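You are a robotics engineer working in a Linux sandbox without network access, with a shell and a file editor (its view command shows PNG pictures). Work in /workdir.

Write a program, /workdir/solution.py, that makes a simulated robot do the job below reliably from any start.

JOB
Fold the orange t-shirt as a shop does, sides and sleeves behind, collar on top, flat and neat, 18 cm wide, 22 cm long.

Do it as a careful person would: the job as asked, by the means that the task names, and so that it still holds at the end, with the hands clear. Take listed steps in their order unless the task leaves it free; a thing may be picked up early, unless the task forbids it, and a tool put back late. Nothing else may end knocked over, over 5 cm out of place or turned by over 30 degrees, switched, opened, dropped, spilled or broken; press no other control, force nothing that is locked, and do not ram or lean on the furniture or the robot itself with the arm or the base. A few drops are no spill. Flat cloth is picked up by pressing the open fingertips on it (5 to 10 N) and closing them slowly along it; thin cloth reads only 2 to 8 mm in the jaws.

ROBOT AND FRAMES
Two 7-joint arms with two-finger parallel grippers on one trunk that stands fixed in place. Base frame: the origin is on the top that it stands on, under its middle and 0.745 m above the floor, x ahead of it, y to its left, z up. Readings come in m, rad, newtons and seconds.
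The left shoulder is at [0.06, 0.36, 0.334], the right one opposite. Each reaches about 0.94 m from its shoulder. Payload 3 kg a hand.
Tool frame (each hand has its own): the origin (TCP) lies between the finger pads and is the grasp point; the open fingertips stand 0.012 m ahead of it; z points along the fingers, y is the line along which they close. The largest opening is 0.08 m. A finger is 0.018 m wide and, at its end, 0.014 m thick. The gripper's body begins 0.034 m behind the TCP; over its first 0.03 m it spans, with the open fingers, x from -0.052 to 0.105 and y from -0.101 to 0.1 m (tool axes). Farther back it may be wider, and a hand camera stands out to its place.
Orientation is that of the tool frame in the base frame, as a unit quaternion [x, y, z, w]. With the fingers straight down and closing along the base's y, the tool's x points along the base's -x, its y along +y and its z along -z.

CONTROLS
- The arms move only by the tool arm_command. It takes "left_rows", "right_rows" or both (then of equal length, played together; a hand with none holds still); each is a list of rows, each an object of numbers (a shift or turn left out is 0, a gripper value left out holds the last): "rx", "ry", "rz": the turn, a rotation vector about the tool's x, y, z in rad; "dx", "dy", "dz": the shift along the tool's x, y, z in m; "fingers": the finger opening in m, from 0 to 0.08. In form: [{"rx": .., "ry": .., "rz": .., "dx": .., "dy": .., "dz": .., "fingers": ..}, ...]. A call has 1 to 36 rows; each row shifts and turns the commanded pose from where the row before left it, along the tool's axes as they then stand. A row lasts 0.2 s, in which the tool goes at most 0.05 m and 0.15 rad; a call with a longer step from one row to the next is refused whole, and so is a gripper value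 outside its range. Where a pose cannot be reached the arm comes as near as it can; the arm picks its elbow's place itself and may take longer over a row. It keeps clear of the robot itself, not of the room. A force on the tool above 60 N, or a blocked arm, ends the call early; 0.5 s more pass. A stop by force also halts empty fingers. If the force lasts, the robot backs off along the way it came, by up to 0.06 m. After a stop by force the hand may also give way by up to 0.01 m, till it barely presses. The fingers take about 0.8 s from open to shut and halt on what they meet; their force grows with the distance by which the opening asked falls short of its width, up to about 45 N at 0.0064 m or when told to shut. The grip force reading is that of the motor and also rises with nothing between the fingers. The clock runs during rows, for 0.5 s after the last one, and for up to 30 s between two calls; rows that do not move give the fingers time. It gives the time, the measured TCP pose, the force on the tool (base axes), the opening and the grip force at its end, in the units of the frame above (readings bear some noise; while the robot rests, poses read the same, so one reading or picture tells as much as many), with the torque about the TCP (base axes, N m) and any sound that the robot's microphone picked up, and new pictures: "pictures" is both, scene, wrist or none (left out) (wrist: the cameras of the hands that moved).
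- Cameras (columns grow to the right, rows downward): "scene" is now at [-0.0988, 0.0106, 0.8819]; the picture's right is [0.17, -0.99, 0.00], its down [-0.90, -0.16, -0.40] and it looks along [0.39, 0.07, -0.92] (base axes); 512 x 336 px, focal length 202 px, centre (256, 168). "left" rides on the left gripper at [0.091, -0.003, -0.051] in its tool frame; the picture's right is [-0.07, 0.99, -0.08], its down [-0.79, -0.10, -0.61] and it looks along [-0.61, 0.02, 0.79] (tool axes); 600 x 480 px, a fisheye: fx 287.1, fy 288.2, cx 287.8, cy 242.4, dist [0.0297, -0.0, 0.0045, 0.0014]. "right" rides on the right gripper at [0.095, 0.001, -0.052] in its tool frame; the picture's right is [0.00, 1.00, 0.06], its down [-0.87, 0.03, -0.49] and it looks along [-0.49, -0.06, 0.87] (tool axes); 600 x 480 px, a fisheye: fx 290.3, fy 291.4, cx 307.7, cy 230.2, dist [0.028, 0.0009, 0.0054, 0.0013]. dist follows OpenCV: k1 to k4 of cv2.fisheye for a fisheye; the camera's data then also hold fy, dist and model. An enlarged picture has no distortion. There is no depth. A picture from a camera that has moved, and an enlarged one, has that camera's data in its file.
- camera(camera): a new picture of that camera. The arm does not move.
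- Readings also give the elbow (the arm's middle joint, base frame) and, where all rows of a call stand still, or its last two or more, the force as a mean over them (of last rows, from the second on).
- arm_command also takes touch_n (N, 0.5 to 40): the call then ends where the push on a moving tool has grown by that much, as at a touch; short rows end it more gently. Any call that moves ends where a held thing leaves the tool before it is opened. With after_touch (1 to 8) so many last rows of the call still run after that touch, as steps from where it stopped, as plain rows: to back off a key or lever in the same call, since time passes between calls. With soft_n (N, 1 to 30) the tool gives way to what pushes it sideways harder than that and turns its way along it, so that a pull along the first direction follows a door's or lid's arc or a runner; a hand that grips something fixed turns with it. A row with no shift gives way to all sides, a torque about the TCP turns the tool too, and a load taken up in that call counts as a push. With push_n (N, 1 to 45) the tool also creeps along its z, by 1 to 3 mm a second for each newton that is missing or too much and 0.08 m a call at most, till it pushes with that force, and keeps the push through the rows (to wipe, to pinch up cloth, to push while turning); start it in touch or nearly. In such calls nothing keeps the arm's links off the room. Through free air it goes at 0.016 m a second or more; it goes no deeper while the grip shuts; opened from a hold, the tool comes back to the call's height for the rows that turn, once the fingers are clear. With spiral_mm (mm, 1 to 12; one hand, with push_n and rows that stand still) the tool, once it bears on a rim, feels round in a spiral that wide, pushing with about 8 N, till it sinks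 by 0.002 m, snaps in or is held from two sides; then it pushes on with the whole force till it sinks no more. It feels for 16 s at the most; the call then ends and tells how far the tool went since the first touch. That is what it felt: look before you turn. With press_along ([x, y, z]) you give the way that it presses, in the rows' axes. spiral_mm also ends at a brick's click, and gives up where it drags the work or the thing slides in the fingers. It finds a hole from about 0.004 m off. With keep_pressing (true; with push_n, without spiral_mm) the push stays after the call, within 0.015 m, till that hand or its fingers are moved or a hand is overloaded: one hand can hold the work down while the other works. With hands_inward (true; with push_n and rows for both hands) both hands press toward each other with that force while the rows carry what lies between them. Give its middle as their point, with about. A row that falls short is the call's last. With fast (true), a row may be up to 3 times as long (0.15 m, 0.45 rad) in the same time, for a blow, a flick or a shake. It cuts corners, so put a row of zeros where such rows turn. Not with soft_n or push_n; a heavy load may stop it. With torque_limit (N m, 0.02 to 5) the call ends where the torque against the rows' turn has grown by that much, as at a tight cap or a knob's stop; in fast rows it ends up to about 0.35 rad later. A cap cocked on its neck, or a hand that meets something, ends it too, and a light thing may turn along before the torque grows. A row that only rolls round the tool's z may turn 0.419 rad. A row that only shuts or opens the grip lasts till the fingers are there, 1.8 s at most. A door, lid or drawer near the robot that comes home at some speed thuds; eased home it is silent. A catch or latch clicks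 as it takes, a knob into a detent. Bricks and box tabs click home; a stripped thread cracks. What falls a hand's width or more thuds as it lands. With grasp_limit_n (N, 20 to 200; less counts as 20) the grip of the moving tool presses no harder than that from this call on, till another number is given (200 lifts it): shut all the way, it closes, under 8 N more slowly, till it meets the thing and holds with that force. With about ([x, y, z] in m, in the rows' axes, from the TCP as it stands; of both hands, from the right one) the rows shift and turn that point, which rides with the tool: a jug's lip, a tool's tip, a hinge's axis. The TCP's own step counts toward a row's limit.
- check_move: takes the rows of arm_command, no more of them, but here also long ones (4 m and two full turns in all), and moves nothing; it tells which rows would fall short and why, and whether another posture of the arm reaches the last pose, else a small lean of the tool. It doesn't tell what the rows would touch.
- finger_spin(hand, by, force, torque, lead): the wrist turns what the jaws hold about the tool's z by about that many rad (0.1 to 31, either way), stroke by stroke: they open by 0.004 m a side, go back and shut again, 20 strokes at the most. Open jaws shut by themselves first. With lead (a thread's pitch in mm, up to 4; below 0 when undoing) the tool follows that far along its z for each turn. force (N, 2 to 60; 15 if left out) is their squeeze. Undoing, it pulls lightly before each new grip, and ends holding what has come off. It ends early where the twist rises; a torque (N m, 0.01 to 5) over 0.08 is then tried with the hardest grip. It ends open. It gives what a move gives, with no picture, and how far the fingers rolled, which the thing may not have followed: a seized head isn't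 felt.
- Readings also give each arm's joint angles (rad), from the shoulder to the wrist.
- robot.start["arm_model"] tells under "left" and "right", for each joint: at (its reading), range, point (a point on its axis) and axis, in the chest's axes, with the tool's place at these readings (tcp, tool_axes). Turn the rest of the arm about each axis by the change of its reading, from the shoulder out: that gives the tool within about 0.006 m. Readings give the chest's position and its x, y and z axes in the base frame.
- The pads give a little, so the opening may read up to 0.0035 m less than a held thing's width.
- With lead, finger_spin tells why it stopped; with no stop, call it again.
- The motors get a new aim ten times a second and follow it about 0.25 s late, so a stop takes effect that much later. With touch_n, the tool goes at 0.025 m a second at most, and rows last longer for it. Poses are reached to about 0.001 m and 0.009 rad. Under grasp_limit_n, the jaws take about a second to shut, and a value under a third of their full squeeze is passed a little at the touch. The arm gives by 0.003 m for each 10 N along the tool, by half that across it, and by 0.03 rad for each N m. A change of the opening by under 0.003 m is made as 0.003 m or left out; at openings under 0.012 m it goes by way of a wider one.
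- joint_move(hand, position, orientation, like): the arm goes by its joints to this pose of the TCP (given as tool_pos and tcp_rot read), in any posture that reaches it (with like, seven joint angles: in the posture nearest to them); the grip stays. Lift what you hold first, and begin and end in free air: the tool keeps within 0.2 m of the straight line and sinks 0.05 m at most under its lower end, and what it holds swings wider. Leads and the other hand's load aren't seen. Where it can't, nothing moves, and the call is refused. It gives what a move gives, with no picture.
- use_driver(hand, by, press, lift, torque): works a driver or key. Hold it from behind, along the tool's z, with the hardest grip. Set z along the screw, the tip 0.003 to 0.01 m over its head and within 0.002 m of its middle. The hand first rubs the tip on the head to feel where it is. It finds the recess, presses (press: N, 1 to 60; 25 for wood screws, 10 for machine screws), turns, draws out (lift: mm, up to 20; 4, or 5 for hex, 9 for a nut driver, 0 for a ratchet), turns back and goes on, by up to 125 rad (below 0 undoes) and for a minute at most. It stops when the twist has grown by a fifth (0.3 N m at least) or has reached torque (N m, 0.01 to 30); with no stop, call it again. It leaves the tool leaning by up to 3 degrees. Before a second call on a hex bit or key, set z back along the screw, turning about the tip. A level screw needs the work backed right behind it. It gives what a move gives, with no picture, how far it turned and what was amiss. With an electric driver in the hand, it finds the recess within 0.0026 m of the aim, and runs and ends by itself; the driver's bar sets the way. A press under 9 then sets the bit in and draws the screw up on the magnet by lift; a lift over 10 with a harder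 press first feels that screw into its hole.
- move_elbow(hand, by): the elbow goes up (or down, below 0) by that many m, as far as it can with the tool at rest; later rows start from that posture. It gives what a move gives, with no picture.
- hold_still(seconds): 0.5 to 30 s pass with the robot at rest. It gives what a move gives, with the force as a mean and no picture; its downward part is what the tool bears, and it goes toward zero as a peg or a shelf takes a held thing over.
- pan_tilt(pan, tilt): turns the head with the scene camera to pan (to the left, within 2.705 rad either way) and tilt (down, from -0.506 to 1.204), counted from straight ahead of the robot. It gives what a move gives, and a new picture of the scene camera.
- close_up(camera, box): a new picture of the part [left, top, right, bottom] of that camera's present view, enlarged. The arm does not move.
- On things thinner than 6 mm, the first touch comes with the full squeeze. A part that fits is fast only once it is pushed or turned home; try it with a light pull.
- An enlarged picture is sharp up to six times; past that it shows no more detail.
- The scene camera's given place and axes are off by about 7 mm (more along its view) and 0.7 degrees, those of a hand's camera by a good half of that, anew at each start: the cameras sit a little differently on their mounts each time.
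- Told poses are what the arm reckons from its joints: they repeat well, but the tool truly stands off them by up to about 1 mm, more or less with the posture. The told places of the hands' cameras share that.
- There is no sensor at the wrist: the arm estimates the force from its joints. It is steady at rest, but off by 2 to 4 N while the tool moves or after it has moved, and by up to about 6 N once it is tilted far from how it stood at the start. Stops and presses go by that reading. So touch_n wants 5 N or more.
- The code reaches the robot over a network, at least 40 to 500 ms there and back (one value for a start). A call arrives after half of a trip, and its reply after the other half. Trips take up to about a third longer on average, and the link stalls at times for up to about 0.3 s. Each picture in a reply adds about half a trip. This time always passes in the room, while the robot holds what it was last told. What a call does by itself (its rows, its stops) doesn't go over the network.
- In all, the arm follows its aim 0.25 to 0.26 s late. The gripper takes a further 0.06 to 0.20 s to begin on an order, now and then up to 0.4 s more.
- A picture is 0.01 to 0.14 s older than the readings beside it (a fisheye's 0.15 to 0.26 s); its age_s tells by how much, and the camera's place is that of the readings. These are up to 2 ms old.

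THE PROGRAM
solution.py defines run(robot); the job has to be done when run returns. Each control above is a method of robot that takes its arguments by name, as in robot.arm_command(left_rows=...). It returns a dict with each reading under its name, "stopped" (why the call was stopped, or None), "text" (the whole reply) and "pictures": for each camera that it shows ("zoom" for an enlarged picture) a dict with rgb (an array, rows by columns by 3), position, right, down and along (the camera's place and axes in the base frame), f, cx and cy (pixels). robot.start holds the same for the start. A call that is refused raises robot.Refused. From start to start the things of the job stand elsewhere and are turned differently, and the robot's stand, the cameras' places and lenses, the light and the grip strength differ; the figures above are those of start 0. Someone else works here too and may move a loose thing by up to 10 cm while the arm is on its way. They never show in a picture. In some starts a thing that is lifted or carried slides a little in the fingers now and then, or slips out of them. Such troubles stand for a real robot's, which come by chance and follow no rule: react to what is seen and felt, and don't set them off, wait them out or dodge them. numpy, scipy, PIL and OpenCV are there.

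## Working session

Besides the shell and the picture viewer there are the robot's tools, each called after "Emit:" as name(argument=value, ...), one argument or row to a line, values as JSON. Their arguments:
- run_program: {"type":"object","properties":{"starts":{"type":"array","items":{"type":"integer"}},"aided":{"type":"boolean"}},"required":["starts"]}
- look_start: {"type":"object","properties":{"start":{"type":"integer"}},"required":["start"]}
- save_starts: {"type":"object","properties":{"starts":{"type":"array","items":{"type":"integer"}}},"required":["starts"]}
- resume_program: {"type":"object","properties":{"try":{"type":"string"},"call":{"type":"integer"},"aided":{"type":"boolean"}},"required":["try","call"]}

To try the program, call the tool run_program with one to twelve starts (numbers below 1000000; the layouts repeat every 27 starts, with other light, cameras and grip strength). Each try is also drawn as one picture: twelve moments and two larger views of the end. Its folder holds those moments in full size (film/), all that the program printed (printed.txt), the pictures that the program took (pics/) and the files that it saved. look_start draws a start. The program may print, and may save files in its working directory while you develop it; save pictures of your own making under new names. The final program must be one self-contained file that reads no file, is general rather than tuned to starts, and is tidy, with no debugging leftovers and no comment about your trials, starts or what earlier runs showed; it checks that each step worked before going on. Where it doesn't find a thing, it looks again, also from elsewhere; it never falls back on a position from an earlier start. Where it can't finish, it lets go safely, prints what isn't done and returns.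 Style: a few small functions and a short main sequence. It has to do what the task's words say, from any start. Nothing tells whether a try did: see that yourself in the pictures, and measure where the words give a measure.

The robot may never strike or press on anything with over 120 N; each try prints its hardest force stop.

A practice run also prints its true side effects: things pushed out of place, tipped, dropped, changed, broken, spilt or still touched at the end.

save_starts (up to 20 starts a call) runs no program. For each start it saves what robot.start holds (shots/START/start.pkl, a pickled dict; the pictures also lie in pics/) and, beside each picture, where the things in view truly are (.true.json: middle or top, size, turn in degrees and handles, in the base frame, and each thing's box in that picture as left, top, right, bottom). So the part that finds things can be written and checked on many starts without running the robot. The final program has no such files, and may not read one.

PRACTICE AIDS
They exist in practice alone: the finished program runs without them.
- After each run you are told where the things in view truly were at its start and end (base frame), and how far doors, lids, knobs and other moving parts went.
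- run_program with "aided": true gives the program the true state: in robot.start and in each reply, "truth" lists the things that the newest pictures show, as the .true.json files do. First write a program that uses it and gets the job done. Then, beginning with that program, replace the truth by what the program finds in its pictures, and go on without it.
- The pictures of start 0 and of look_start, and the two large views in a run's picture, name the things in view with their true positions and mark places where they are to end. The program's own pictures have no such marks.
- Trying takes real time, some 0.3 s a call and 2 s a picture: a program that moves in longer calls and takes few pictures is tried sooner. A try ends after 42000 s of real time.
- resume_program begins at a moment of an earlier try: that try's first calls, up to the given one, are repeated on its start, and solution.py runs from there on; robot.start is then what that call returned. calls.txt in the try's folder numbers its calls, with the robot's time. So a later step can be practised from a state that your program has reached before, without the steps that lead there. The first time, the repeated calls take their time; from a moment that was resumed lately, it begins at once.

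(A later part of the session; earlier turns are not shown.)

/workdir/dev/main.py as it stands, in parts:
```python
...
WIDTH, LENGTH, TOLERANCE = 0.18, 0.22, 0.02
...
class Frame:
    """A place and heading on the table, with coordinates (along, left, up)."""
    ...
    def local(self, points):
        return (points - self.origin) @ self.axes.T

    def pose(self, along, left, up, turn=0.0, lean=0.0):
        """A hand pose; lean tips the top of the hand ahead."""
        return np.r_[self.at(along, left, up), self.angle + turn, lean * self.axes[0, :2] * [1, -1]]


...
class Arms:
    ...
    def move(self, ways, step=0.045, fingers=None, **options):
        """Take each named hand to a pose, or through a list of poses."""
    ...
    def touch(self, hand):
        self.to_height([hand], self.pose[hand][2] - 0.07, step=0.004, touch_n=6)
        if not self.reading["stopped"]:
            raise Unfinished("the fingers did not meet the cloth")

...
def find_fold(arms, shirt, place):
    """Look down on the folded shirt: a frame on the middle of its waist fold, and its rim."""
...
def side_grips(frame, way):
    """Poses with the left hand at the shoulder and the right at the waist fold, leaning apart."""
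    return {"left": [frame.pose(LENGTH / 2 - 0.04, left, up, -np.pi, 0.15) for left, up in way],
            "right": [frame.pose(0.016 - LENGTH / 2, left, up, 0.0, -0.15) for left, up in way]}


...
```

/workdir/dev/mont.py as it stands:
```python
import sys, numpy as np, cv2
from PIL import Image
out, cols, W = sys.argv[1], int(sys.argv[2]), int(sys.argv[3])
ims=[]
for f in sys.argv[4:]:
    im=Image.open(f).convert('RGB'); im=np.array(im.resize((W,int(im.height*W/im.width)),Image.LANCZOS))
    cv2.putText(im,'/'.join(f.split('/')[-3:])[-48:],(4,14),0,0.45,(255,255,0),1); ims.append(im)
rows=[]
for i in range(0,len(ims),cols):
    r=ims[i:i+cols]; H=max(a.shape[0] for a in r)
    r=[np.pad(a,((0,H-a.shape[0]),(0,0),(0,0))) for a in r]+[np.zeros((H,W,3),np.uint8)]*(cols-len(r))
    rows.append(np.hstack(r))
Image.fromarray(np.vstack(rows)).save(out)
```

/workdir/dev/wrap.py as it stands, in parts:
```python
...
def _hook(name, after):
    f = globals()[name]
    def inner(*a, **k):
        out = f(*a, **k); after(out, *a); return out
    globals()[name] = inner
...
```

Emit:
resume_program(
  try="025_start397473",
  call=45,
  aided=true,
)

```text
start 397473: the program ran to its end; ended at 163 s after 21 calls; force stops 0; side effects: none; picture: runs/040_start397473/film.png
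truly, at the start (base frame, m): orange t-shirt middle [0.463, 0.179, -0.002], its own corners (two of the hem, then the upper outer ends) [[0.21, 0.311, -0.003], [0.258, -0.019, -0.002], [0.613, -0.054, -0.002], [0.54, 0.446, -0.002]], the middle of its top edge [0.664, 0.209, -0.003], 100% lying open; waybill printer middle [0.462, -0.135, 0.051], turned -52.0 degrees
truly, at the end (base frame, m): orange t-shirt middle [0.439, 0.181, 0.012], its own corners (two of the hem, then the upper outer ends) [[0.527, 0.225, -0.003], [0.532, 0.243, 0.001], [0.419, 0.222, 0.011], [0.441, 0.151, -0.003]], the middle of its top edge [0.528, 0.24, 0.01], 24% lying open; desk scanner middle [0.497, -0.283, 0.079], turned -63.0 degrees; waybill printer middle [0.462, -0.135, 0.051], turned -52.0 degrees; orange plug middle [0.348, -0.169, 0.001], turned 35.0 degrees; black plug middle [0.317, -0.392, 0.002], turned 6.0 degrees; white plug middle [0.256, -0.128, 0.001], turned -40.0 degrees; booking computer middle [0.51, -0.492, 0.028], turned -84.0 degrees
True
1 (-0.02, 0.3) [[90, -31, 65], [94, -35, 229], [-8, -45, 146], [-8, 35, 12], [93, -14, 240]] 0.306 0.0068 0.0071
2 (-0.1, 0.375) [[86, -108, 139], [94, -115, 304], [-9, -126, 222], [-14, -49, 87], [91, -94, 315]] 0.386 0.0068 0.0071
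3 (0.135, 0.148) [[77, -3, 0], [94, 115, 79], [-10, 71, 16], [-31, -14, 0], [90, 133, 87]] 0.16 0.0068 0.0071
4 (0.092, 0.178) [[78, -5, 0], [94, 75, 108], [-9, 64, 26], [-31, -14, 0], [90, 98, 117]] 0.189 0.0068 0.0071
5 (-0.057, 0.037) [[82, -28, 0], [97, -17, 3], [-8, 31, 14], [-31, -38, -1], [93, -17, 13]] 0.048 0.0068 0.0071
end [[82, -28, 0], [96, -17, 4], [-8, 32, 14], [-31, -38, 0], [91, -17, 13]] top 48 corners [[98, 55], [-109, 61], [-118, -83], [97, -91]]
```

Emit:
resume_program(
  try="025_start12045",
  call=45,
  aided=true,
)

```text
start 12045: the program ran to its end; ended at 179 s after 21 calls; force stops 0; side effects: none; picture: runs/041_start12045/film.png
truly, at the start (base frame, m): orange t-shirt middle [0.368, 0.086, -0.004], its own corners (two of the hem, then the upper outer ends) [[0.129, 0.242, -0.005], [0.144, -0.09, -0.004], [0.493, -0.161, -0.004], [0.471, 0.343, -0.004]], the middle of its top edge [0.571, 0.095, -0.005], 100% lying open; waybill printer middle [0.406, -0.273, 0.049], turned -125.0 degrees
truly, at the end (base frame, m): orange t-shirt middle [0.453, 0.058, 0.005], its own corners (two of the hem, then the upper outer ends) [[0.547, 0.091, -0.005], [0.573, 0.089, -0.002], [0.447, 0.118, 0.003], [0.486, 0.011, -0.006]], the middle of its top edge [0.553, 0.092, 0.007], 27% lying open; waybill printer middle [0.406, -0.273, 0.049], turned -125.0 degrees; desk scanner middle [0.433, -0.433, 0.076], turned -95.0 degrees; orange plug middle [0.244, -0.242, -0.001], turned 3.0 degrees; white plug middle [0.136, -0.271, -0.001], turned -53.0 degrees; black plug middle [0.225, -0.482, 0.0], turned -5.0 degrees
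True
1 (-0.02, 0.3) [[88, -41, 53], [102, -31, 233], [-5, -48, 146], [-4, 45, 6], [90, -14, 236]] 0.304 0.0063 0.007
2 (-0.1, 0.375) [[92, -121, 132], [103, -111, 311], [-1, -126, 223], [4, -70, 66], [91, -95, 314]] 0.382 0.0063 0.007
3 (0.135, 0.148) [[88, -1, 11], [104, 119, 86], [-1, 76, 10], [-2, -53, 7], [93, 137, 88]] 0.157 0.0063 0.007
4 (0.092, 0.178) [[88, -4, 7], [105, 78, 115], [0, 69, 26], [-2, -52, 6], [93, 97, 118]] 0.187 0.0063 0.007
5 (-0.057, 0.037) [[88, -16, 0], [111, -31, 1], [7, 49, 8], [0, -64, -1], [94, -18, 11]] 0.046 0.0063 0.007
end [[88, -16, 0], [111, -28, 3], [7, 49, 8], [0, -64, -1], [94, -17, 12]] top 36 corners [[109, 64], [-106, 79], [-108, -86], [108, -95]]
```

```bash
cd /workdir && python dev/mont.py dev/m1.png 4 450 runs/03[89]_*/e*.png runs/04[01]_*/e*.png runs/03[89]_*/s2.png runs/04[01]_*/s2.png
```

```text
(no output)
```

View /workdir/dev/m1.png

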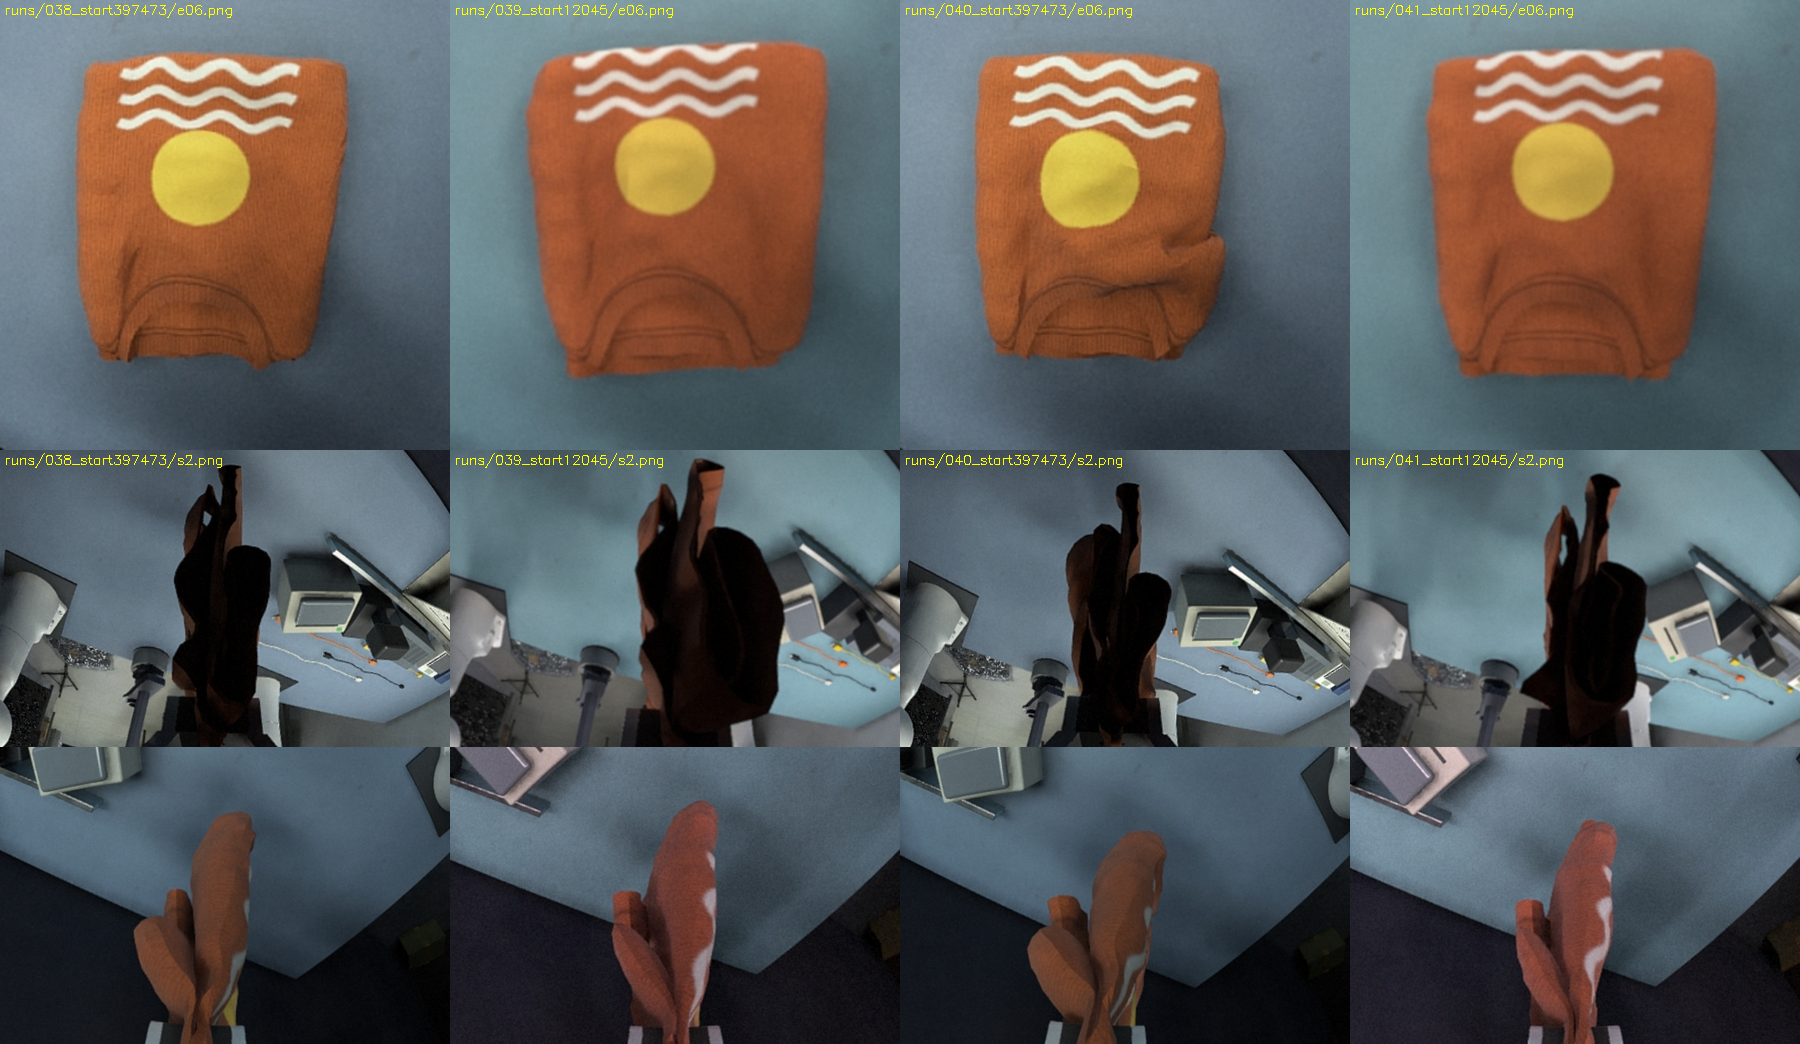

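```bash
cd /workdir && python - <<'EOF'
s=open('dev/main.py').read()
s=s.replace('''    """Poses with the left hand at the shoulder and the right at the waist fold, leaning apart."""
    return {"left": [frame.pose(LENGTH / 2 - 0.04, left, up, -np.pi, 0.15) for left, up in way],''','''    """Poses with the left hand just below the neckline and the right at the waist fold, leaning apart."""
    return {"left": [frame.pose(LENGTH / 2 - 0.052, left, up, -np.pi, 0.2) for left, up in way],''')
open('dev/main.py','w').write(s)
EOF
cat > dev/v3.py <<'EOF'
def _extra(out, arms, shirt, place, tol):
    if tol > TOLERANCE: return
    for along, left in ((0.11, 0.022), (0.11, -0.022)):
        arms.move({"left": [out.pose(along, left, up) for up in (0.075, 0.055)]}, fingers=0.08)
        arms.touch("left")
        arms.move({"left": out.pose(along, left, 0.075)}, step=0.02)
    find_fold(arms, shirt, place)
_hook('check_size', _extra)
EOF
diff dev/main.py dev/main_025.py; cp dev/main.py dev/main_042.py; cat dev/main.py dev/wrap.py dev/v3.py > solution.py; cat dev/acc.py
```

```text
343,344c343,344
<     """Poses with the left hand just below the neckline and the right at the waist fold, leaning apart."""
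<     return {"left": [frame.pose(LENGTH / 2 - 0.052, left, up, -np.pi, 0.2) for left, up in way],
---
>     """Poses with the left hand at the shoulder and the right at the waist fold, leaning apart."""
>     return {"left": [frame.pose(LENGTH / 2 - 0.04, left, up, -np.pi, 0.15) for left, up in way],
# size of the folded shirt, with the camera's mount calibrated on the true open shirt
import sys,glob,re,pickle; sys.path.insert(0,'/workdir/dev')
from top import *
from main import *
from multiprocessing import Pool
def one(R):
    T=[json.loads(l) for l in open(R+'/truth.jsonl')]; t=T[0]; z0=t['neck'][2]-0.001; log=open(R+'/log.txt').read()
    if 'check' not in log: return None
    c=np.array(t['own_corners']); hem=(c[0]+c[1])/2; d=np.array(t['neck'])-hem; F=Frame(np.r_[hem[:2],z0+0.002],np.arctan2(d[1],d[0]))
    fs=sorted(glob.glob(R+'/pics/*left.png')); V=[(p,cloth_edge(p)) for p in map(load,fs[1:4])]
    m=least_squares(lambda m:np.r_[np.concatenate([gaps(on_table(*v,F.origin[2],m),outline(Shirt(F,1.0,m))) for v in V])/0.003,m/MOUNT_SPREAD],np.zeros(6),loss='cauchy',x_scale=MOUNT_SPREAD).x
    pic=load(fs[-1]); pts=on_table(pic,cloth_edge(pic),z0+0.012,m); ang=np.radians(float(re.findall(r'SPOT.*ang (\S+)',log)[-1]))
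    cc,wh,a=cv2.minAreaRect(pts[:,:2].astype(np.float32)); G=Frame([*cc,z0],ang+(np.radians(a)-ang+np.pi/4)%(np.pi/2)-np.pi/4); P=G.local(pts); L,W,_=np.ptp(P,axis=0)
    mid=P[abs(P[:,0])<0.08,1]; Wm=np.median(mid[mid>0])-np.median(mid[mid<0]); mid=P[abs(P[:,1])<0.07,0]; Lm=np.median(mid[mid>0])-np.median(mid[mid<0])
    e=T[-1]; C=G.local(np.array(e['corners'])); own=G.local(np.array(e['own_corners'])); neck=G.local(np.array(e['neck']))
    near=P[cKDTree(P[:,:2]).query(C[:,:2])[1]]; out=np.mean(np.linalg.norm(near[:,:2],axis=1)-np.linalg.norm(C[:,:2],axis=1))
    S=Frame(np.array(re.findall(r'SPOT \[(.*?)\]',log)[-1].split(),float),ang)
    tr=[S.local(np.array(t['own_corners'][0]))[1] for t in T if t['tag'].startswith('carry/fold_sides')][-3:]
    v=re.findall('VARIANT (.*)',log)
    return (v[0] if v else ''),R[5:],1000*np.array([W,L,Wm,Lm,e['top_z']-z0,C[:,2].mean(),out,neck[1],own[0,1]-neck[1],own[1,1]-neck[1],own[0,0]-neck[0],own[1,0]-neck[0],own[3,0],*tr])
if __name__=='__main__':
    rs=sorted([r for r in Pool(8).map(one,[R for a in sys.argv[1:] for R in glob.glob(f'runs/{a}_start*')]) if r],key=lambda r:r[:2])
    print(' '*16,*['%4s'%h for h in 'W L Wmed Lmed top rimz out neck hemL hemR alL alR slv out apex end'.split()])
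    for v in sorted({r[0] for r in rs}):
        g=[r for r in rs if r[0]==v]
        for r in g: print('%-16s'%r[1],*['%4.0f'%x for x in r[2]])
        print('%-16s'%'  mean',*['%4.0f'%x for x in np.mean([r[2] for r in g],0)],v)
```

Emit:
run_program(
  starts=[397473,12045,9630,8107,8869,9429,11664,803313,261750,298603,12619,9998],
  aided=true,
)

```text
start 397473: the program ran to its end; ended at 209 s after 82 calls; force stops 0; side effects: none; picture: runs/042_start397473/film.png
truly, at the start (base frame, m): orange t-shirt middle [0.463, 0.179, -0.002], its own corners (two of the hem, then the upper outer ends) [[0.21, 0.311, -0.003], [0.258, -0.019, -0.002], [0.613, -0.054, -0.002], [0.54, 0.446, -0.002]], the middle of its top edge [0.664, 0.209, -0.003], 100% lying open; waybill printer middle [0.462, -0.135, 0.051], turned -52.0 degrees
truly, at the end (base frame, m): orange t-shirt middle [0.435, 0.184, 0.007], its own corners (two of the hem, then the upper outer ends) [[0.507, 0.219, -0.003], [0.542, 0.212, 0.001], [0.427, 0.237, 0.005], [0.471, 0.146, -0.003]], the middle of its top edge [0.521, 0.24, 0.002], 28% lying open; desk scanner middle [0.497, -0.283, 0.079], turned -63.0 degrees; waybill printer middle [0.462, -0.135, 0.051], turned -52.0 degrees; orange plug middle [0.348, -0.169, 0.001], turned 35.0 degrees; black plug middle [0.317, -0.392, 0.002], turned 6.0 degrees; white plug middle [0.256, -0.128, 0.001], turned -40.0 degrees; booking computer middle [0.51, -0.492, 0.028], turned -84.0 degrees
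The folded shirt is 18.7 cm wide and 23.9 cm long.
The folded shirt is 19.0 cm wide and 23.5 cm long.

start 12045: the program ran to its end; ended at 212 s after 82 calls; force stops 0; side effects: none; picture: runs/042_start12045/film.png
truly, at the start (base frame, m): orange t-shirt middle [0.368, 0.086, -0.004], its own corners (two of the hem, then the upper outer ends) [[0.129, 0.242, -0.005], [0.144, -0.09, -0.004], [0.493, -0.161, -0.004], [0.471, 0.343, -0.004]], the middle of its top edge [0.571, 0.095, -0.005], 100% lying open; waybill printer middle [0.406, -0.273, 0.049], turned -125.0 degrees
truly, at the end (base frame, m): orange t-shirt middle [0.448, 0.058, 0.004], its own corners (two of the hem, then the upper outer ends) [[0.539, 0.086, -0.005], [0.564, 0.089, -0.005], [0.44, 0.108, 0.003], [0.483, 0.021, -0.006]], the middle of its top edge [0.548, 0.098, 0.007], 28% lying open; waybill printer middle [0.406, -0.273, 0.049], turned -125.0 degrees; desk scanner middle [0.433, -0.433, 0.076], turned -95.0 degrees; orange plug middle [0.244, -0.242, -0.001], turned 3.0 degrees; white plug middle [0.136, -0.271, -0.001], turned -53.0 degrees; black plug middle [0.225, -0.482, 0.0], turned -5.0 degrees
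The folded shirt is 19.8 cm wide and 22.7 cm long.
The folded shirt is 19.8 cm wide and 23.1 cm long.

start 9630: the program ran to its end; ended at 173 s after 69 calls; force stops 0; side effects: none; picture: runs/042_start9630/film.png
truly, at the start (base frame, m): orange t-shirt middle [0.399, 0.251, -0.005], its own corners (two of the hem, then the upper outer ends) [[0.163, 0.412, -0.005], [0.171, 0.079, -0.005], [0.519, 0.001, -0.004], [0.508, 0.506, -0.004]], the middle of its top edge [0.602, 0.255, -0.005], 100% lying open; waybill printer middle [0.404, -0.16, 0.049], turned -98.0 degrees; orange plug middle [0.29, -0.091, -0.001], turned 38.0 degrees; white plug middle [0.242, -0.142, -0.001], turned 3.0 degrees; desk scanner middle [0.47, -0.315, 0.076], turned -84.0 degrees
truly, at the end (base frame, m): orange t-shirt middle [0.435, 0.18, 0.004], its own corners (two of the hem, then the upper outer ends) [[0.513, 0.216, -0.005], [0.528, 0.178, -0.003], [0.44, 0.224, 0.002], [0.44, 0.14, -0.006]], the middle of its top edge [0.517, 0.243, 0.008], 26% lying open; waybill printer middle [0.404, -0.16, 0.049], turned -98.0 degrees; desk scanner middle [0.47, -0.315, 0.076], turned -84.0 degrees; black plug middle [0.275, -0.403, 0.0], turned 6.0 degrees; white plug middle [0.242, -0.142, -0.001], turned 3.0 degrees; orange plug middle [0.29, -0.091, -0.001], turned 38.0 degrees; booking computer middle [0.469, -0.51, 0.025], turned -81.0 degrees
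The folded shirt is 18.1 cm wide and 23.0 cm long.
The folded shirt is 18.5 cm wide and 22.6 cm long.

start 8107: the program ran to its end; ended at 184 s after 69 calls; force stops 0; side effects: none; picture: runs/042_start8107/film.png
truly, at the start (base frame, m): orange t-shirt middle [0.425, 0.107, -0.007], its own corners (two of the hem, then the upper outer ends) [[0.23, 0.315, -0.007], [0.165, -0.011, -0.007], [0.487, -0.163, -0.006], [0.586, 0.332, -0.006]], the middle of its top edge [0.623, 0.067, -0.007], 100% lying open; waybill printer middle [0.424, -0.276, 0.046], turned -91.0 degrees; orange plug middle [0.278, -0.218, -0.004], turned 18.0 degrees; desk scanner middle [0.376, -0.446, 0.074], turned -84.0 degrees
truly, at the end (base frame, m): orange t-shirt middle [0.447, 0.053, 0.002], its own corners (two of the hem, then the upper outer ends) [[0.537, 0.081, -0.005], [0.547, 0.08, -0.008], [0.445, 0.099, 0.0], [0.475, -0.001, -0.008]], the middle of its top edge [0.54, 0.103, 0.008], 27% lying open; waybill printer middle [0.424, -0.276, 0.046], turned -91.0 degrees; desk scanner middle [0.376, -0.446, 0.074], turned -84.0 degrees; orange plug middle [0.278, -0.218, -0.004], turned 18.0 degrees; white plug middle [0.179, -0.337, -0.004], turned 50.0 degrees; black plug middle [0.215, -0.511, -0.003], turned -3.0 degrees
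The folded shirt is 18.5 cm wide and 22.8 cm long.
The folded shirt is 18.5 cm wide and 22.7 cm long.

start 8869: the program ran to its end; ended at 167 s after 69 calls; force stops 0; side effects: none; picture: runs/042_start8869/film.png
truly, at the start (base frame, m): orange t-shirt middle [0.378, 0.114, -0.004], its own corners (two of the hem, then the upper outer ends) [[0.124, 0.245, -0.005], [0.173, -0.084, -0.004], [0.528, -0.118, -0.004], [0.453, 0.381, -0.004]], the middle of its top edge [0.578, 0.144, -0.005], 100% lying open; waybill printer middle [0.364, -0.288, 0.049], turned -94.0 degrees; orange plug middle [0.265, -0.24, -0.001], turned -35.0 degrees
truly, at the end (base frame, m): orange t-shirt middle [0.408, 0.057, 0.004], its own corners (two of the hem, then the upper outer ends) [[0.496, 0.091, -0.005], [0.522, 0.074, -0.005], [0.394, 0.107, 0.003], [0.439, 0.021, -0.005]], the middle of its top edge [0.506, 0.101, 0.005], 27% lying open; waybill printer middle [0.364, -0.288, 0.049], turned -94.0 degrees; desk scanner middle [0.347, -0.443, 0.077], turned -87.0 degrees; orange plug middle [0.265, -0.24, -0.001], turned -35.0 degrees; white plug middle [0.143, -0.268, -0.001], turned -29.0 degrees
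The folded shirt is 18.9 cm wide and 22.9 cm long.
The folded shirt is 18.7 cm wide and 22.9 cm long.

start 9429: the program ran to its end; ended at 221 s after 82 calls; force stops 0; side effects: none; picture: runs/042_start9429/film.png
truly, at the start (base frame, m): orange t-shirt middle [0.463, 0.179, -0.002], its own corners (two of the hem, then the upper outer ends) [[0.21, 0.311, -0.003], [0.258, -0.019, -0.002], [0.613, -0.054, -0.002], [0.54, 0.446, -0.002]], the middle of its top edge [0.664, 0.209, -0.003], 100% lying open; waybill printer middle [0.462, -0.135, 0.051], turned -52.0 degrees; desk scanner middle [0.497, -0.283, 0.079], turned -63.0 degrees
truly, at the end (base frame, m): orange t-shirt middle [0.436, 0.182, 0.007], its own corners (two of the hem, then the upper outer ends) [[0.512, 0.222, -0.003], [0.529, 0.235, -0.003], [0.424, 0.232, 0.006], [0.449, 0.14, -0.003]], the middle of its top edge [0.524, 0.246, 0.004], 26% lying open; desk scanner middle [0.497, -0.283, 0.079], turned -63.0 degrees; waybill printer middle [0.462, -0.135, 0.051], turned -52.0 degrees; orange plug middle [0.348, -0.169, 0.001], turned 35.0 degrees; black plug middle [0.317, -0.392, 0.002], turned 6.0 degrees; white plug middle [0.256, -0.128, 0.001], turned -40.0 degrees; booking computer middle [0.51, -0.492, 0.028], turned -84.0 degrees
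The folded shirt is 18.4 cm wide and 22.8 cm long.
The folded shirt is 18.4 cm wide and 22.7 cm long.

start 11664: the program ran to its end; ended at 197 s after 82 calls; force stops 0; side effects: none; picture: runs/042_start11664/film.png
truly, at the start (base frame, m): orange t-shirt middle [0.301, 0.108, -0.003], its own corners (two of the hem, then the upper outer ends) [[0.046, 0.237, -0.003], [0.097, -0.092, -0.003], [0.452, -0.124, -0.002], [0.376, 0.374, -0.002]], the middle of its top edge [0.501, 0.138, -0.003], 100% lying open; waybill printer middle [0.389, -0.246, 0.051], turned -96.0 degrees
truly, at the end (base frame, m): orange t-shirt middle [0.396, 0.066, 0.006], its own corners (two of the hem, then the upper outer ends) [[0.479, 0.112, -0.004], [0.499, 0.121, -0.001], [0.381, 0.122, 0.004], [0.436, 0.034, -0.004]], the middle of its top edge [0.487, 0.12, 0.007], 28% lying open; waybill printer middle [0.389, -0.246, 0.051], turned -96.0 degrees; desk scanner middle [0.408, -0.396, 0.078], turned -86.0 degrees; orange plug middle [0.271, -0.283, 0.001], turned -53.0 degrees; white plug middle [0.212, -0.261, 0.001], turned 14.0 degrees; black plug middle [0.21, -0.477, 0.002], turned 4.0 degrees
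The folded shirt is 19.1 cm wide and 22.9 cm long.
The folded shirt is 19.1 cm wide and 22.8 cm long.

start 803313: the program ran to its end; ended at 205 s after 82 calls; force stops 0; side effects: none; picture: runs/042_start803313/film.png
truly, at the start (base frame, m): orange t-shirt middle [0.394, 0.066, 0.001], its own corners (two of the hem, then the upper outer ends) [[0.15, 0.214, 0.0], [0.175, -0.118, 0.001], [0.527, -0.177, 0.001], [0.489, 0.326, 0.001]], the middle of its top edge [0.596, 0.081, 0.0], 100% lying open; waybill printer middle [0.408, -0.274, 0.054], turned -95.0 degrees
truly, at the end (base frame, m): orange t-shirt middle [0.45, 0.055, 0.01], its own corners (two of the hem, then the upper outer ends) [[0.549, 0.076, 0.0], [0.55, 0.049, 0.0], [0.442, 0.109, 0.008], [0.483, 0.004, -0.001]], the middle of its top edge [0.543, 0.098, 0.014], 26% lying open; waybill printer middle [0.408, -0.274, 0.054], turned -95.0 degrees; desk scanner middle [0.407, -0.431, 0.082], turned -87.0 degrees; orange plug middle [0.306, -0.218, 0.004], turned -58.0 degrees; white plug middle [0.212, -0.297, 0.004], turned -1.0 degrees; black plug middle [0.211, -0.505, 0.005], turned -7.0 degrees
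The folded shirt is 17.7 cm wide and 22.4 cm long.
The folded shirt is 18.0 cm wide and 22.1 cm long.

start 261750: the program ran to its end; ended at 209 s after 82 calls; force stops 0; side effects: none; picture: runs/042_start261750/film.png
truly, at the start (base frame, m): orange t-shirt middle [0.423, 0.177, -0.002], its own corners (two of the hem, then the upper outer ends) [[0.2, 0.356, -0.003], [0.182, 0.023, -0.002], [0.523, -0.081, -0.002], [0.551, 0.423, -0.002]], the middle of its top edge [0.625, 0.166, -0.003], 100% lying open; waybill printer middle [0.467, -0.172, 0.051], turned -136.0 degrees; orange plug middle [0.336, -0.187, 0.001], turned -46.0 degrees; white plug middle [0.248, -0.139, 0.001], turned 31.0 degrees
truly, at the end (base frame, m): orange t-shirt middle [0.442, 0.152, 0.006], its own corners (two of the hem, then the upper outer ends) [[0.523, 0.199, -0.003], [0.543, 0.202, -0.002], [0.439, 0.206, 0.005], [0.484, 0.109, -0.004]], the middle of its top edge [0.529, 0.22, 0.003], 27% lying open; waybill printer middle [0.467, -0.172, 0.051], turned -136.0 degrees; desk scanner middle [0.512, -0.323, 0.078], turned -84.0 degrees; orange plug middle [0.336, -0.187, 0.001], turned -46.0 degrees; black plug middle [0.316, -0.411, 0.002], turned 6.0 degrees; white plug middle [0.248, -0.139, 0.001], turned 31.0 degrees
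The folded shirt is 18.2 cm wide and 23.3 cm long.
The folded shirt is 18.3 cm wide and 23.1 cm long.

start 298603: the program ran to its end; ended at 208 s after 82 calls; force stops 0; side effects: none; picture: runs/042_start298603/film.png
truly, at the start (base frame, m): orange t-shirt middle [0.332, 0.058, -0.005], its own corners (two of the hem, then the upper outer ends) [[0.101, 0.226, -0.006], [0.099, -0.106, -0.005], [0.444, -0.195, -0.005], [0.448, 0.31, -0.005]], the middle of its top edge [0.534, 0.057, -0.006], 100% lying open; waybill printer middle [0.401, -0.293, 0.048], turned -81.0 degrees; orange plug middle [0.292, -0.279, -0.002], turned -29.0 degrees; desk scanner middle [0.392, -0.451, 0.075], turned -107.0 degrees; white plug middle [0.193, -0.29, -0.002], turned -52.0 degrees
truly, at the end (base frame, m): orange t-shirt middle [0.451, 0.06, 0.004], its own corners (two of the hem, then the upper outer ends) [[0.538, 0.096, -0.006], [0.553, 0.095, -0.006], [0.451, 0.116, 0.001], [0.495, 0.021, -0.007]], the middle of its top edge [0.555, 0.104, 0.006], 28% lying open; waybill printer middle [0.401, -0.293, 0.048], turned -81.0 degrees; desk scanner middle [0.392, -0.451, 0.075], turned -107.0 degrees; orange plug middle [0.292, -0.279, -0.002], turned -29.0 degrees; white plug middle [0.193, -0.29, -0.002], turned -52.0 degrees
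The folded shirt is 18.9 cm wide and 23.8 cm long.
The folded shirt is 18.9 cm wide and 23.6 cm long.

start 12619: the program ran to its end; ended at 215 s after 82 calls; force stops 0; side effects: none; picture: runs/042_start12619/film.png
truly, at the start (base frame, m): orange t-shirt middle [0.332, 0.059, -0.005], its own corners (two of the hem, then the upper outer ends) [[0.101, 0.227, -0.006], [0.099, -0.106, -0.005], [0.444, -0.195, -0.005], [0.448, 0.31, -0.005]], the middle of its top edge [0.534, 0.057, -0.006], 100% lying open; waybill printer middle [0.401, -0.293, 0.048], turned -81.0 degrees; orange plug middle [0.293, -0.279, -0.002], turned -29.0 degrees; desk scanner middle [0.392, -0.451, 0.075], turned -107.0 degrees; white plug middle [0.193, -0.29, -0.002], turned -52.0 degrees
truly, at the end (base frame, m): orange t-shirt middle [0.447, 0.059, 0.003], its own corners (two of the hem, then the upper outer ends) [[0.538, 0.078, -0.006], [0.569, 0.087, -0.004], [0.445, 0.115, 0.002], [0.49, 0.021, -0.007]], the middle of its top edge [0.546, 0.1, 0.002], 28% lying open; waybill printer middle [0.401, -0.293, 0.048], turned -81.0 degrees; desk scanner middle [0.392, -0.451, 0.075], turned -107.0 degrees; orange plug middle [0.293, -0.279, -0.002], turned -29.0 degrees; white plug middle [0.193, -0.29, -0.002], turned -52.0 degrees
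The folded shirt is 19.0 cm wide and 23.4 cm long.
The folded shirt is 19.2 cm wide and 23.3 cm long.

start 9998: the program ran to its end; ended at 170 s after 69 calls; force stops 0; side effects: none; picture: runs/042_start9998/film.png
truly, at the start (base frame, m): orange t-shirt middle [0.373, 0.093, -0.002], its own corners (two of the hem, then the upper outer ends) [[0.213, 0.329, -0.003], [0.098, 0.017, -0.002], [0.393, -0.184, -0.002], [0.568, 0.29, -0.002]], the middle of its top edge [0.563, 0.022, -0.003], 100% lying open; waybill printer middle [0.451, -0.281, 0.051], turned -95.0 degrees; orange plug middle [0.339, -0.242, 0.001], turned -13.0 degrees
truly, at the end (base frame, m): orange t-shirt middle [0.448, 0.056, 0.006], its own corners (two of the hem, then the upper outer ends) [[0.54, 0.088, -0.003], [0.564, 0.088, -0.002], [0.443, 0.104, 0.005], [0.482, 0.014, -0.003]], the middle of its top edge [0.544, 0.099, 0.007], 28% lying open; waybill printer middle [0.451, -0.281, 0.051], turned -95.0 degrees; orange plug middle [0.339, -0.242, 0.001], turned -13.0 degrees; white plug middle [0.238, -0.246, 0.001], turned 12.0 degrees; desk scanner middle [0.45, -0.453, 0.079], turned -94.0 degrees; black plug middle [0.242, -0.506, 0.002], turned -4.0 degrees
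The folded shirt is 19.3 cm wide and 22.7 cm long.
The folded shirt is 19.2 cm wide and 22.6 cm long.
```

```bash
cd /workdir && export OMP_NUM_THREADS=1; python dev/hang2.py 042; python dev/acc.py 042; python dev/acc.py 025 | tail -14; for d in runs/042_*; do echo $d $(grep LOCAL $d/log.txt | sed 's/.*top//' | tr '\n' ' ') $(grep -c '!' $d/log.txt); done; python dev/rect2.py 042
```

```text
62 42 [82, -24, 132] neck [97, 4, 302] 042_start261750 26 [-41.0, -86.0] ['0.0070', '0.0080'] waist [222.0, 139.0] 0.0044 span 252 slid
63 37 [83, -14, 127] neck [86, 5, 309] 042_start9998 28 [-29.0, -78.0] ['0.0072', '0.0079'] waist [228.0, 139.0] 0.0036 span 253 
64 35 [78, -12, 126] neck [89, 10, 310] 042_start8869 27 [-34.0, -76.0] ['0.0070', '0.0074'] waist [227.0, 140.0] 0.0035 span 252 
65 27 [85, -4, 127] neck [83, 22, 309] 042_start803313 31 [-32.0, -78.0] ['0.0079', '0.0072'] waist [222.0, 143.0] 0.0050 span 251 slid
65 34 [82, -18, 128] neck [89, 8, 311] 042_start12045 30 [-34.0, -76.0] ['0.0067', '0.0067'] waist [224.0, 142.0] 0.0041 span 252 slid
65 35 [82, -22, 130] neck [87, 9, 311] 042_start11664 35 [-33.0, -75.0] ['0.0078', '0.0078'] waist [227.0, 139.0] 0.0042 span 250 slid
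65 48 [78, -28, 121] neck [90, 6, 310] 042_start12619 25 [-33.0, -79.0] ['0.0076', '0.0079'] waist [225.0, 138.0] 0.0036 span 252 slid
68 25 [78, -17, 134] neck [87, 11, 307] 042_start8107 27 [-30.0, -79.0] ['0.0067', '0.0080'] waist [227.0, 139.0] 0.0040 span 252 
69 35 [77, -12, 138] neck [91, 5, 307] 042_start9429 28 [-37.0, -80.0] ['0.0076', '0.0076'] waist [221.0, 142.0] 0.0046 span 251 slid
71 38 [85, -16, 136] neck [100, 18, 313] 042_start298603 28 [-46.0, -76.0] ['0.0085', '0.0070'] waist [222.0, 140.0] 0.0040 span 252 slid
73 35 [73, -10, 128] neck [81, 20, 312] 042_start397473 28 [-31.0, -78.0] ['0.0068', '0.0065'] waist [223.0, 143.0] 0.0031 span 252 slid
73 43 [67, -13, 124] neck [86, 9, 301] 042_start9630 37 [-33.0, -78.0] ['0.0078', '0.0070'] waist [228.0, 139.0] 0.0043 span 253 
                    W    L Wmed Lmed  top rimz  out neck hemL hemR  alL  alR  slv  out apex  end
042_start11664    194  226  188  210   35   12   -1   -7   -2   -6  -11   10    6   -4   -8  -13
042_start12045    198  227  191  208   30   12   -0   -8   -7  -15  -13   11    4   -8  -13  -18
042_start12619    193  230  187  210   25   10   -2   -6  -16  -22  -17   15   12  -12  -20  -25
042_start261750   186  232  181  205   26   13   -1    6  -14  -23  -17    1    2   -4   -6  -12
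042_start298603   190  233  184  221   28   14    1    1   -1   -7  -19   -5   15   -3    0   -9
042_start397473   195  226  186  208   28    8   -2   -8   -8  -35  -24    0   -1  -14  -14  -22
042_start803313   181  219  175  205   31   10   -1    3  -23  -48   -3  -12    3  -15  -15  -26
042_start8107     187  221  179  205   27    7   -2   -1  -18  -24  -13   -4  -11   -2   -3  -24
042_start8869     190  226  183  206   27   12   -0   -6   -4  -31  -13    2   -1  -10  -11  -15
042_start9429     185  225  178  214   28   12    1    4  -14  -12  -23   -2  -21   -2   -4  -20
042_start9630     185  226  179  203   37   11   -2   10  -21  -61  -18  -25  -26   -8   -9  -21
042_start9998     193  226  187  212   28   13   -0   -3   -8  -19   -8   13    1   -7  -11  -17
  mean            190  226  183  209   29   11   -1   -1  -11  -25  -15    0   -1   -7  -10  -18 
                    W    L Wmed Lmed  top rimz  out neck hemL hemR  alL  alR  slv  out apex  end
025_start11664    194  229  186  213   26   10   -2   -6  -12  -20  -15   14    0  -14  -17  -18
025_start12045    175  227  161  211   52   12   -1   -6  -25   -2    3   16  -10   -7   -8  -42
025_start12619    190  233  183  221   31   16    0    1   -5   -8  -22   -4   -5   -3   -5   -5
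025_start143482   191  227  184  216   27   11   -0   -2   -6  -20   -0   14   13    1   -3  -12
025_start240394   193  233  187  212   27   13   -0   -2    7   -8  -18   -6   10    5    4   -1
025_start261750   185  233  178  207   26   12   -1   -5   -1   -5  -18   -2    9   -2   -3  -12
025_start298603   189  235  184  223   29   13    0    5  -11  -18  -24  -10    9    5    1  -11
025_start386827   181  228  177  209   30   10   -0   -8   -3  -13  -12  -10    4    2   -0  -13
025_start397473   174  222  164  205   48    9   -1   -4  -11   -2   -9    7  -22   -3   -2  -26
025_start803313   177  225  172  204   31   10   -2   -5   -2    7  -18    6    1   -4   -4  -17
025_start8107     183  228  177  202   35   10   -1   -2  -10  -33  -17  -11    3   -1   -1  -19
025_start9429     180  230  172  209   31    8    0    7  -17  -16  -13   -5   -2   -3   -4  -18
  mean            184  229  177  211   33   11   -1   -2   -8  -11  -14    1    1   -2   -4  -16 
runs/042_start11664 31 44 33 34 0
runs/042_start12045 31 44 27 28 0
runs/042_start12619 29 36 25 24 0
runs/042_start261750 32 36 28 24 0
runs/042_start298603 30 46 29 27 0
runs/042_start397473 27 34 29 26 0
runs/042_start803313 24 38 32 30 0
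runs/042_start8107 32 32 28 26 0
runs/042_start8869 25 36 26 26 0
runs/042_start9429 30 34 31 27 0
runs/042_start9630 32 38 35 35 0
runs/042_start9998 28 45 27 27 0
```

View /workdir/dev/m1.png

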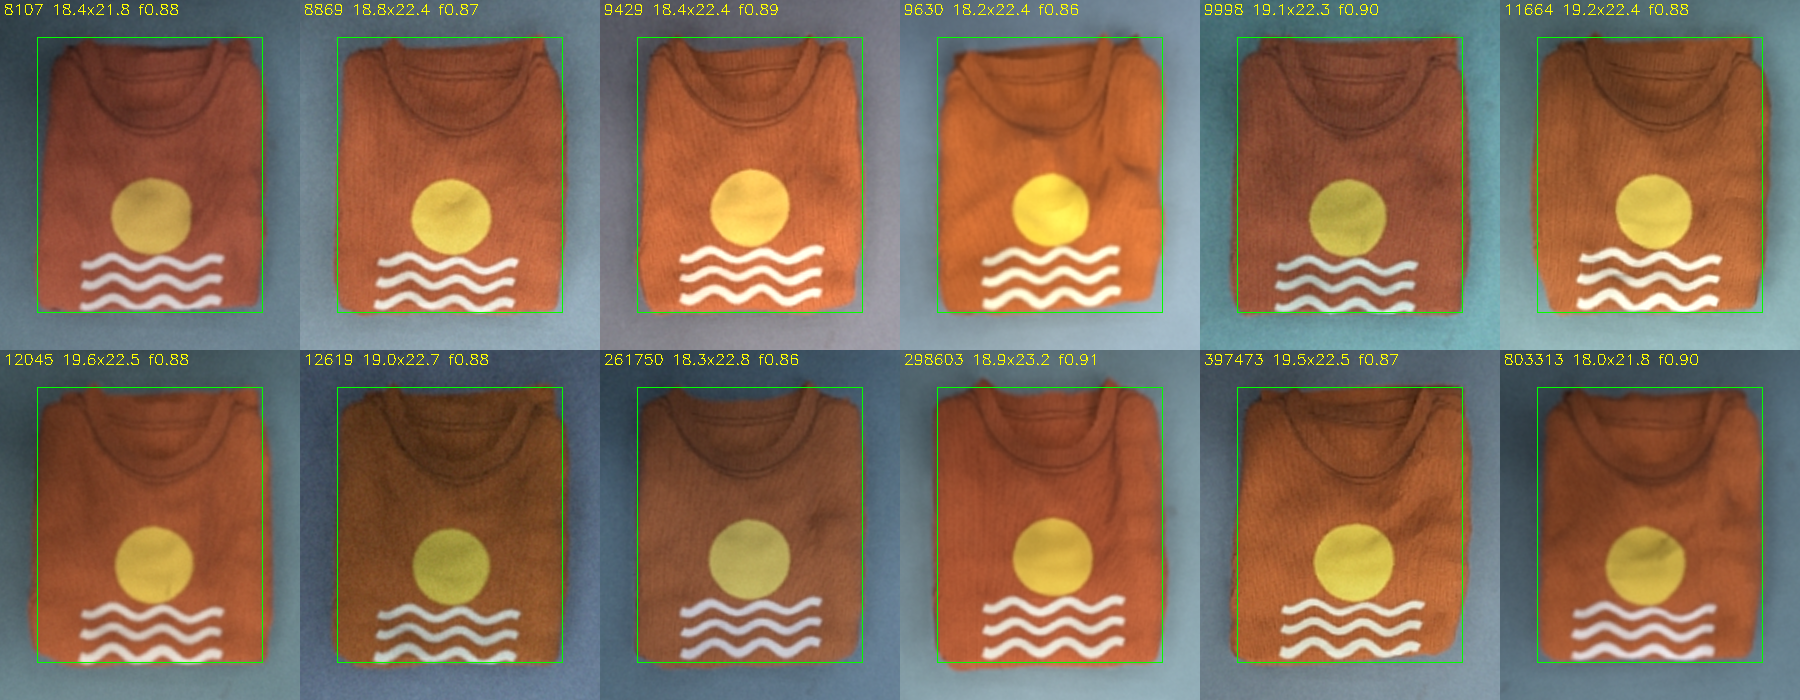

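```bash
cd /workdir && diff <(grep "^SIDE\|^WAIST" dev/main_024.py) <(grep "^SIDE\|^WAIST" dev/main.py); diff <(grep "^SIDE\|^WAIST" dev/main_023.py) <(grep "^SIDE\|^WAIST" dev/main.py); OMP_NUM_THREADS=1 python dev/acc.py 023 | grep mean; python - <<'EOF'
import sys,glob,re,json; sys.path.insert(0,'/workdir/dev')
from main import *
for a in ('025','042'):
  for R in sorted(glob.glob(f'runs/{a}_start*')):
    T=[json.loads(l) for l in open(R+'/truth.jsonl')]; log=open(R+'/log.txt').read()
    sp=re.findall(r'SPOT \[(.*?)\] ang (\S+)',log); S0,S=[Frame(np.array(s[0].split(),float),np.radians(float(s[1]))) for s in (sp[0],sp[-1])]
    C=[t for t in T if t['tag'].startswith('carry/fold_sides')]; H=[t for t in T if t['n']<C[0]['n'] and 'lies_still' in t['tag']][-1]
    f=lambda t,i,F=S: np.round(1000*F.local(np.array((t['own_corners']+[t['neck']])[i]))).astype(int)
    p=lambda v:' '.join('%4d'%x for x in v)
    print('%-16s'%R[5:],'half',p(f(H,1,S0)+[255,0,0]),'| hang hemR',p(f(C[-2],1)-[0,92,178]),'slvR',p(f(C[-4],2)-[0,-100,375]),'| down',p(f(C[-1],1)),'| end',p(f(T[-1],1)),'slvR',p(f(T[-1],2)))
EOF
```

```text
3,5c3,5
< SIDES_OUT = [(-0.10, 0.32), (0.115, 0.151), (0.135, 0.144)]
< SIDES_OVER = [(0.092, 0.174)]
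< SIDES_DOWN = [(0.0, 0.078), (-0.034, 0.055), (-0.056, 0.037)]
---
> SIDES_OUT = [(-0.10, 0.32), (0.115, 0.155), (0.135, 0.148)]
> SIDES_OVER = [(0.092, 0.178)]
> SIDES_DOWN = [(-0.002, 0.079), (-0.035, 0.056), (-0.057, 0.037)]
1c1
< WAIST, WAIST_GRIP, SIDE_GRIP = 0.228, 0.14, -0.078
---
> WAIST, WAIST_GRIP, SIDE_GRIP = 0.228, 0.14, -0.081
3,5c3,5
< SIDES_OUT = [(-0.10, 0.32), (0.115, 0.147), (0.135, 0.14)]
< SIDES_OVER = [(0.092, 0.17)]
< SIDES_DOWN = [(0.003, 0.079), (-0.03, 0.056), (-0.052, 0.037)]
---
> SIDES_OUT = [(-0.10, 0.32), (0.115, 0.155), (0.135, 0.148)]
> SIDES_OVER = [(0.092, 0.178)]
> SIDES_DOWN = [(-0.002, 0.079), (-0.035, 0.056), (-0.057, 0.037)]
  mean            179  229  171  212   31   11   -1   -5   -8    0  -16    0    2   -4   -7  -18 
  mean            191  232  184  214   29    5   -1  -10    3    1  -18   -4    1   -4   -5   -4 pinch1
  mean            179  231  172  213   27   10   -0   -2  -16   -2   -7    2   -6  -10  -10  -22 pinch2
025_start11664   half  218 -153    3 | hang hemR  102  -18  -60 slvR   -1  -32 -149 | down  104  -28    2 | end  105  -27    0 slvR    3   44    7
025_start12045   half  226 -154    3 | hang hemR  107  -13  -67 slvR   -6  -33 -155 | down  108  -21    5 | end  106  -14    6 slvR   -5   28   11
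025_start12619   half  205 -165    2 | hang hemR   95  -13  -71 slvR    5  -27 -151 | down   94  -15    1 | end   92  -11    0 slvR    8   44   10
025_start143482  half  225 -152    3 | hang hemR  104  -13  -59 slvR   -7  -31 -147 | down  106  -27    0 | end  105  -25    0 slvR   -1   45    8
025_start240394  half  204 -165    3 | hang hemR   94  -11  -69 slvR   14  -28 -150 | down   92  -18    2 | end   91  -18    1 slvR   14   45    8
025_start261750  half  206 -160    3 | hang hemR   96  -14  -62 slvR   -2  -25 -153 | down   96  -18    0 | end   94  -15    0 slvR    5   52    7
025_start298603  half  207 -165    3 | hang hemR   96  -10  -69 slvR   14  -28 -154 | down   94  -18   -1 | end   93  -17   -1 slvR   19   40    7
025_start386827  half  189 -155    3 | hang hemR   80  -12  -64 slvR    1  -24 -152 | down   82  -23    0 | end   82  -22    0 slvR    3   43    7
025_start397473  half  209 -156    3 | hang hemR   94  -11  -73 slvR   -2  -27 -154 | down   97  -18    4 | end   94  -15    4 slvR   -5   31   14
025_start803313  half  212 -164    3 | hang hemR   92  -15  -80 slvR   -6  -22 -159 | down   96   -9    0 | end   95   -8    0 slvR   -5   45    8
025_start8107    half  189 -107    2 | hang hemR   75   -8  -56 slvR    8  -26 -147 | down   81  -43   -1 | end   81  -43   -1 slvR   11   36    8
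025_start9429    half  202 -160    3 | hang hemR   92   -8  -71 slvR    5  -18 -149 | down   90  -19    4 | end   89  -16    3 slvR   10   36    8
042_start11664   half  214 -157    3 | hang hemR   97  -14  -69 slvR   -6  -28 -153 | down   99  -16    2 | end   98  -14    2 slvR   -1   49    7
042_start12045   half  224 -154    3 | hang hemR  101  -16  -60 slvR   -9  -30 -148 | down  103  -29   -1 | end  103  -25   -1 slvR   -3   43    7
042_start12619   half  225 -150    3 | hang hemR  104  -16  -57 slvR   -1  -28 -150 | down  106  -30    1 | end  106  -29    2 slvR    5   47    8
042_start261750  half  207 -161    3 | hang hemR   98  -11  -60 slvR   13  -23 -145 | down   98  -23    2 | end   97  -21    0 slvR   13   41    8
042_start298603  half  206 -163    3 | hang hemR   94  -11  -72 slvR   12  -26 -151 | down   96  -16    0 | end   95  -15    0 slvR   11   46    7
042_start397473  half  194 -119    3 | hang hemR   83   -1  -45 slvR    4  -25 -147 | down   86  -47    2 | end   86  -48    3 slvR    7   39    7
042_start803313  half  182 -141    4 | hang hemR   68  -15  -48 slvR   -5  -13 -146 | down   73  -55    0 | end   75  -54    0 slvR   -1   43    8
042_start8107    half  199 -132    3 | hang hemR   83  -16  -65 slvR   -5  -27 -152 | down   84  -29    0 | end   83  -28   -1 slvR   -1   33    7
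042_start8869    half  209 -156    3 | hang hemR   93  -13  -58 slvR  -11  -23 -151 | down   92  -42   -1 | end   92  -41   -1 slvR  -11   42    8
042_start9429    half  200 -163    3 | hang hemR   88  -16  -72 slvR   -5  -19 -148 | down   91  -22    1 | end   89  -20    0 slvR    2   38    9
042_start9630    half  170 -111    5 | hang hemR   57   -5  -38 slvR   10  -21 -145 | down   56  -60    0 | end   55  -61    1 slvR    8   27    6
042_start9998    half  225 -152    3 | hang hemR  100  -14  -58 slvR   -8  -34 -147 | down  102  -30    0 | end  102  -27    1 slvR   -1   38    8
```

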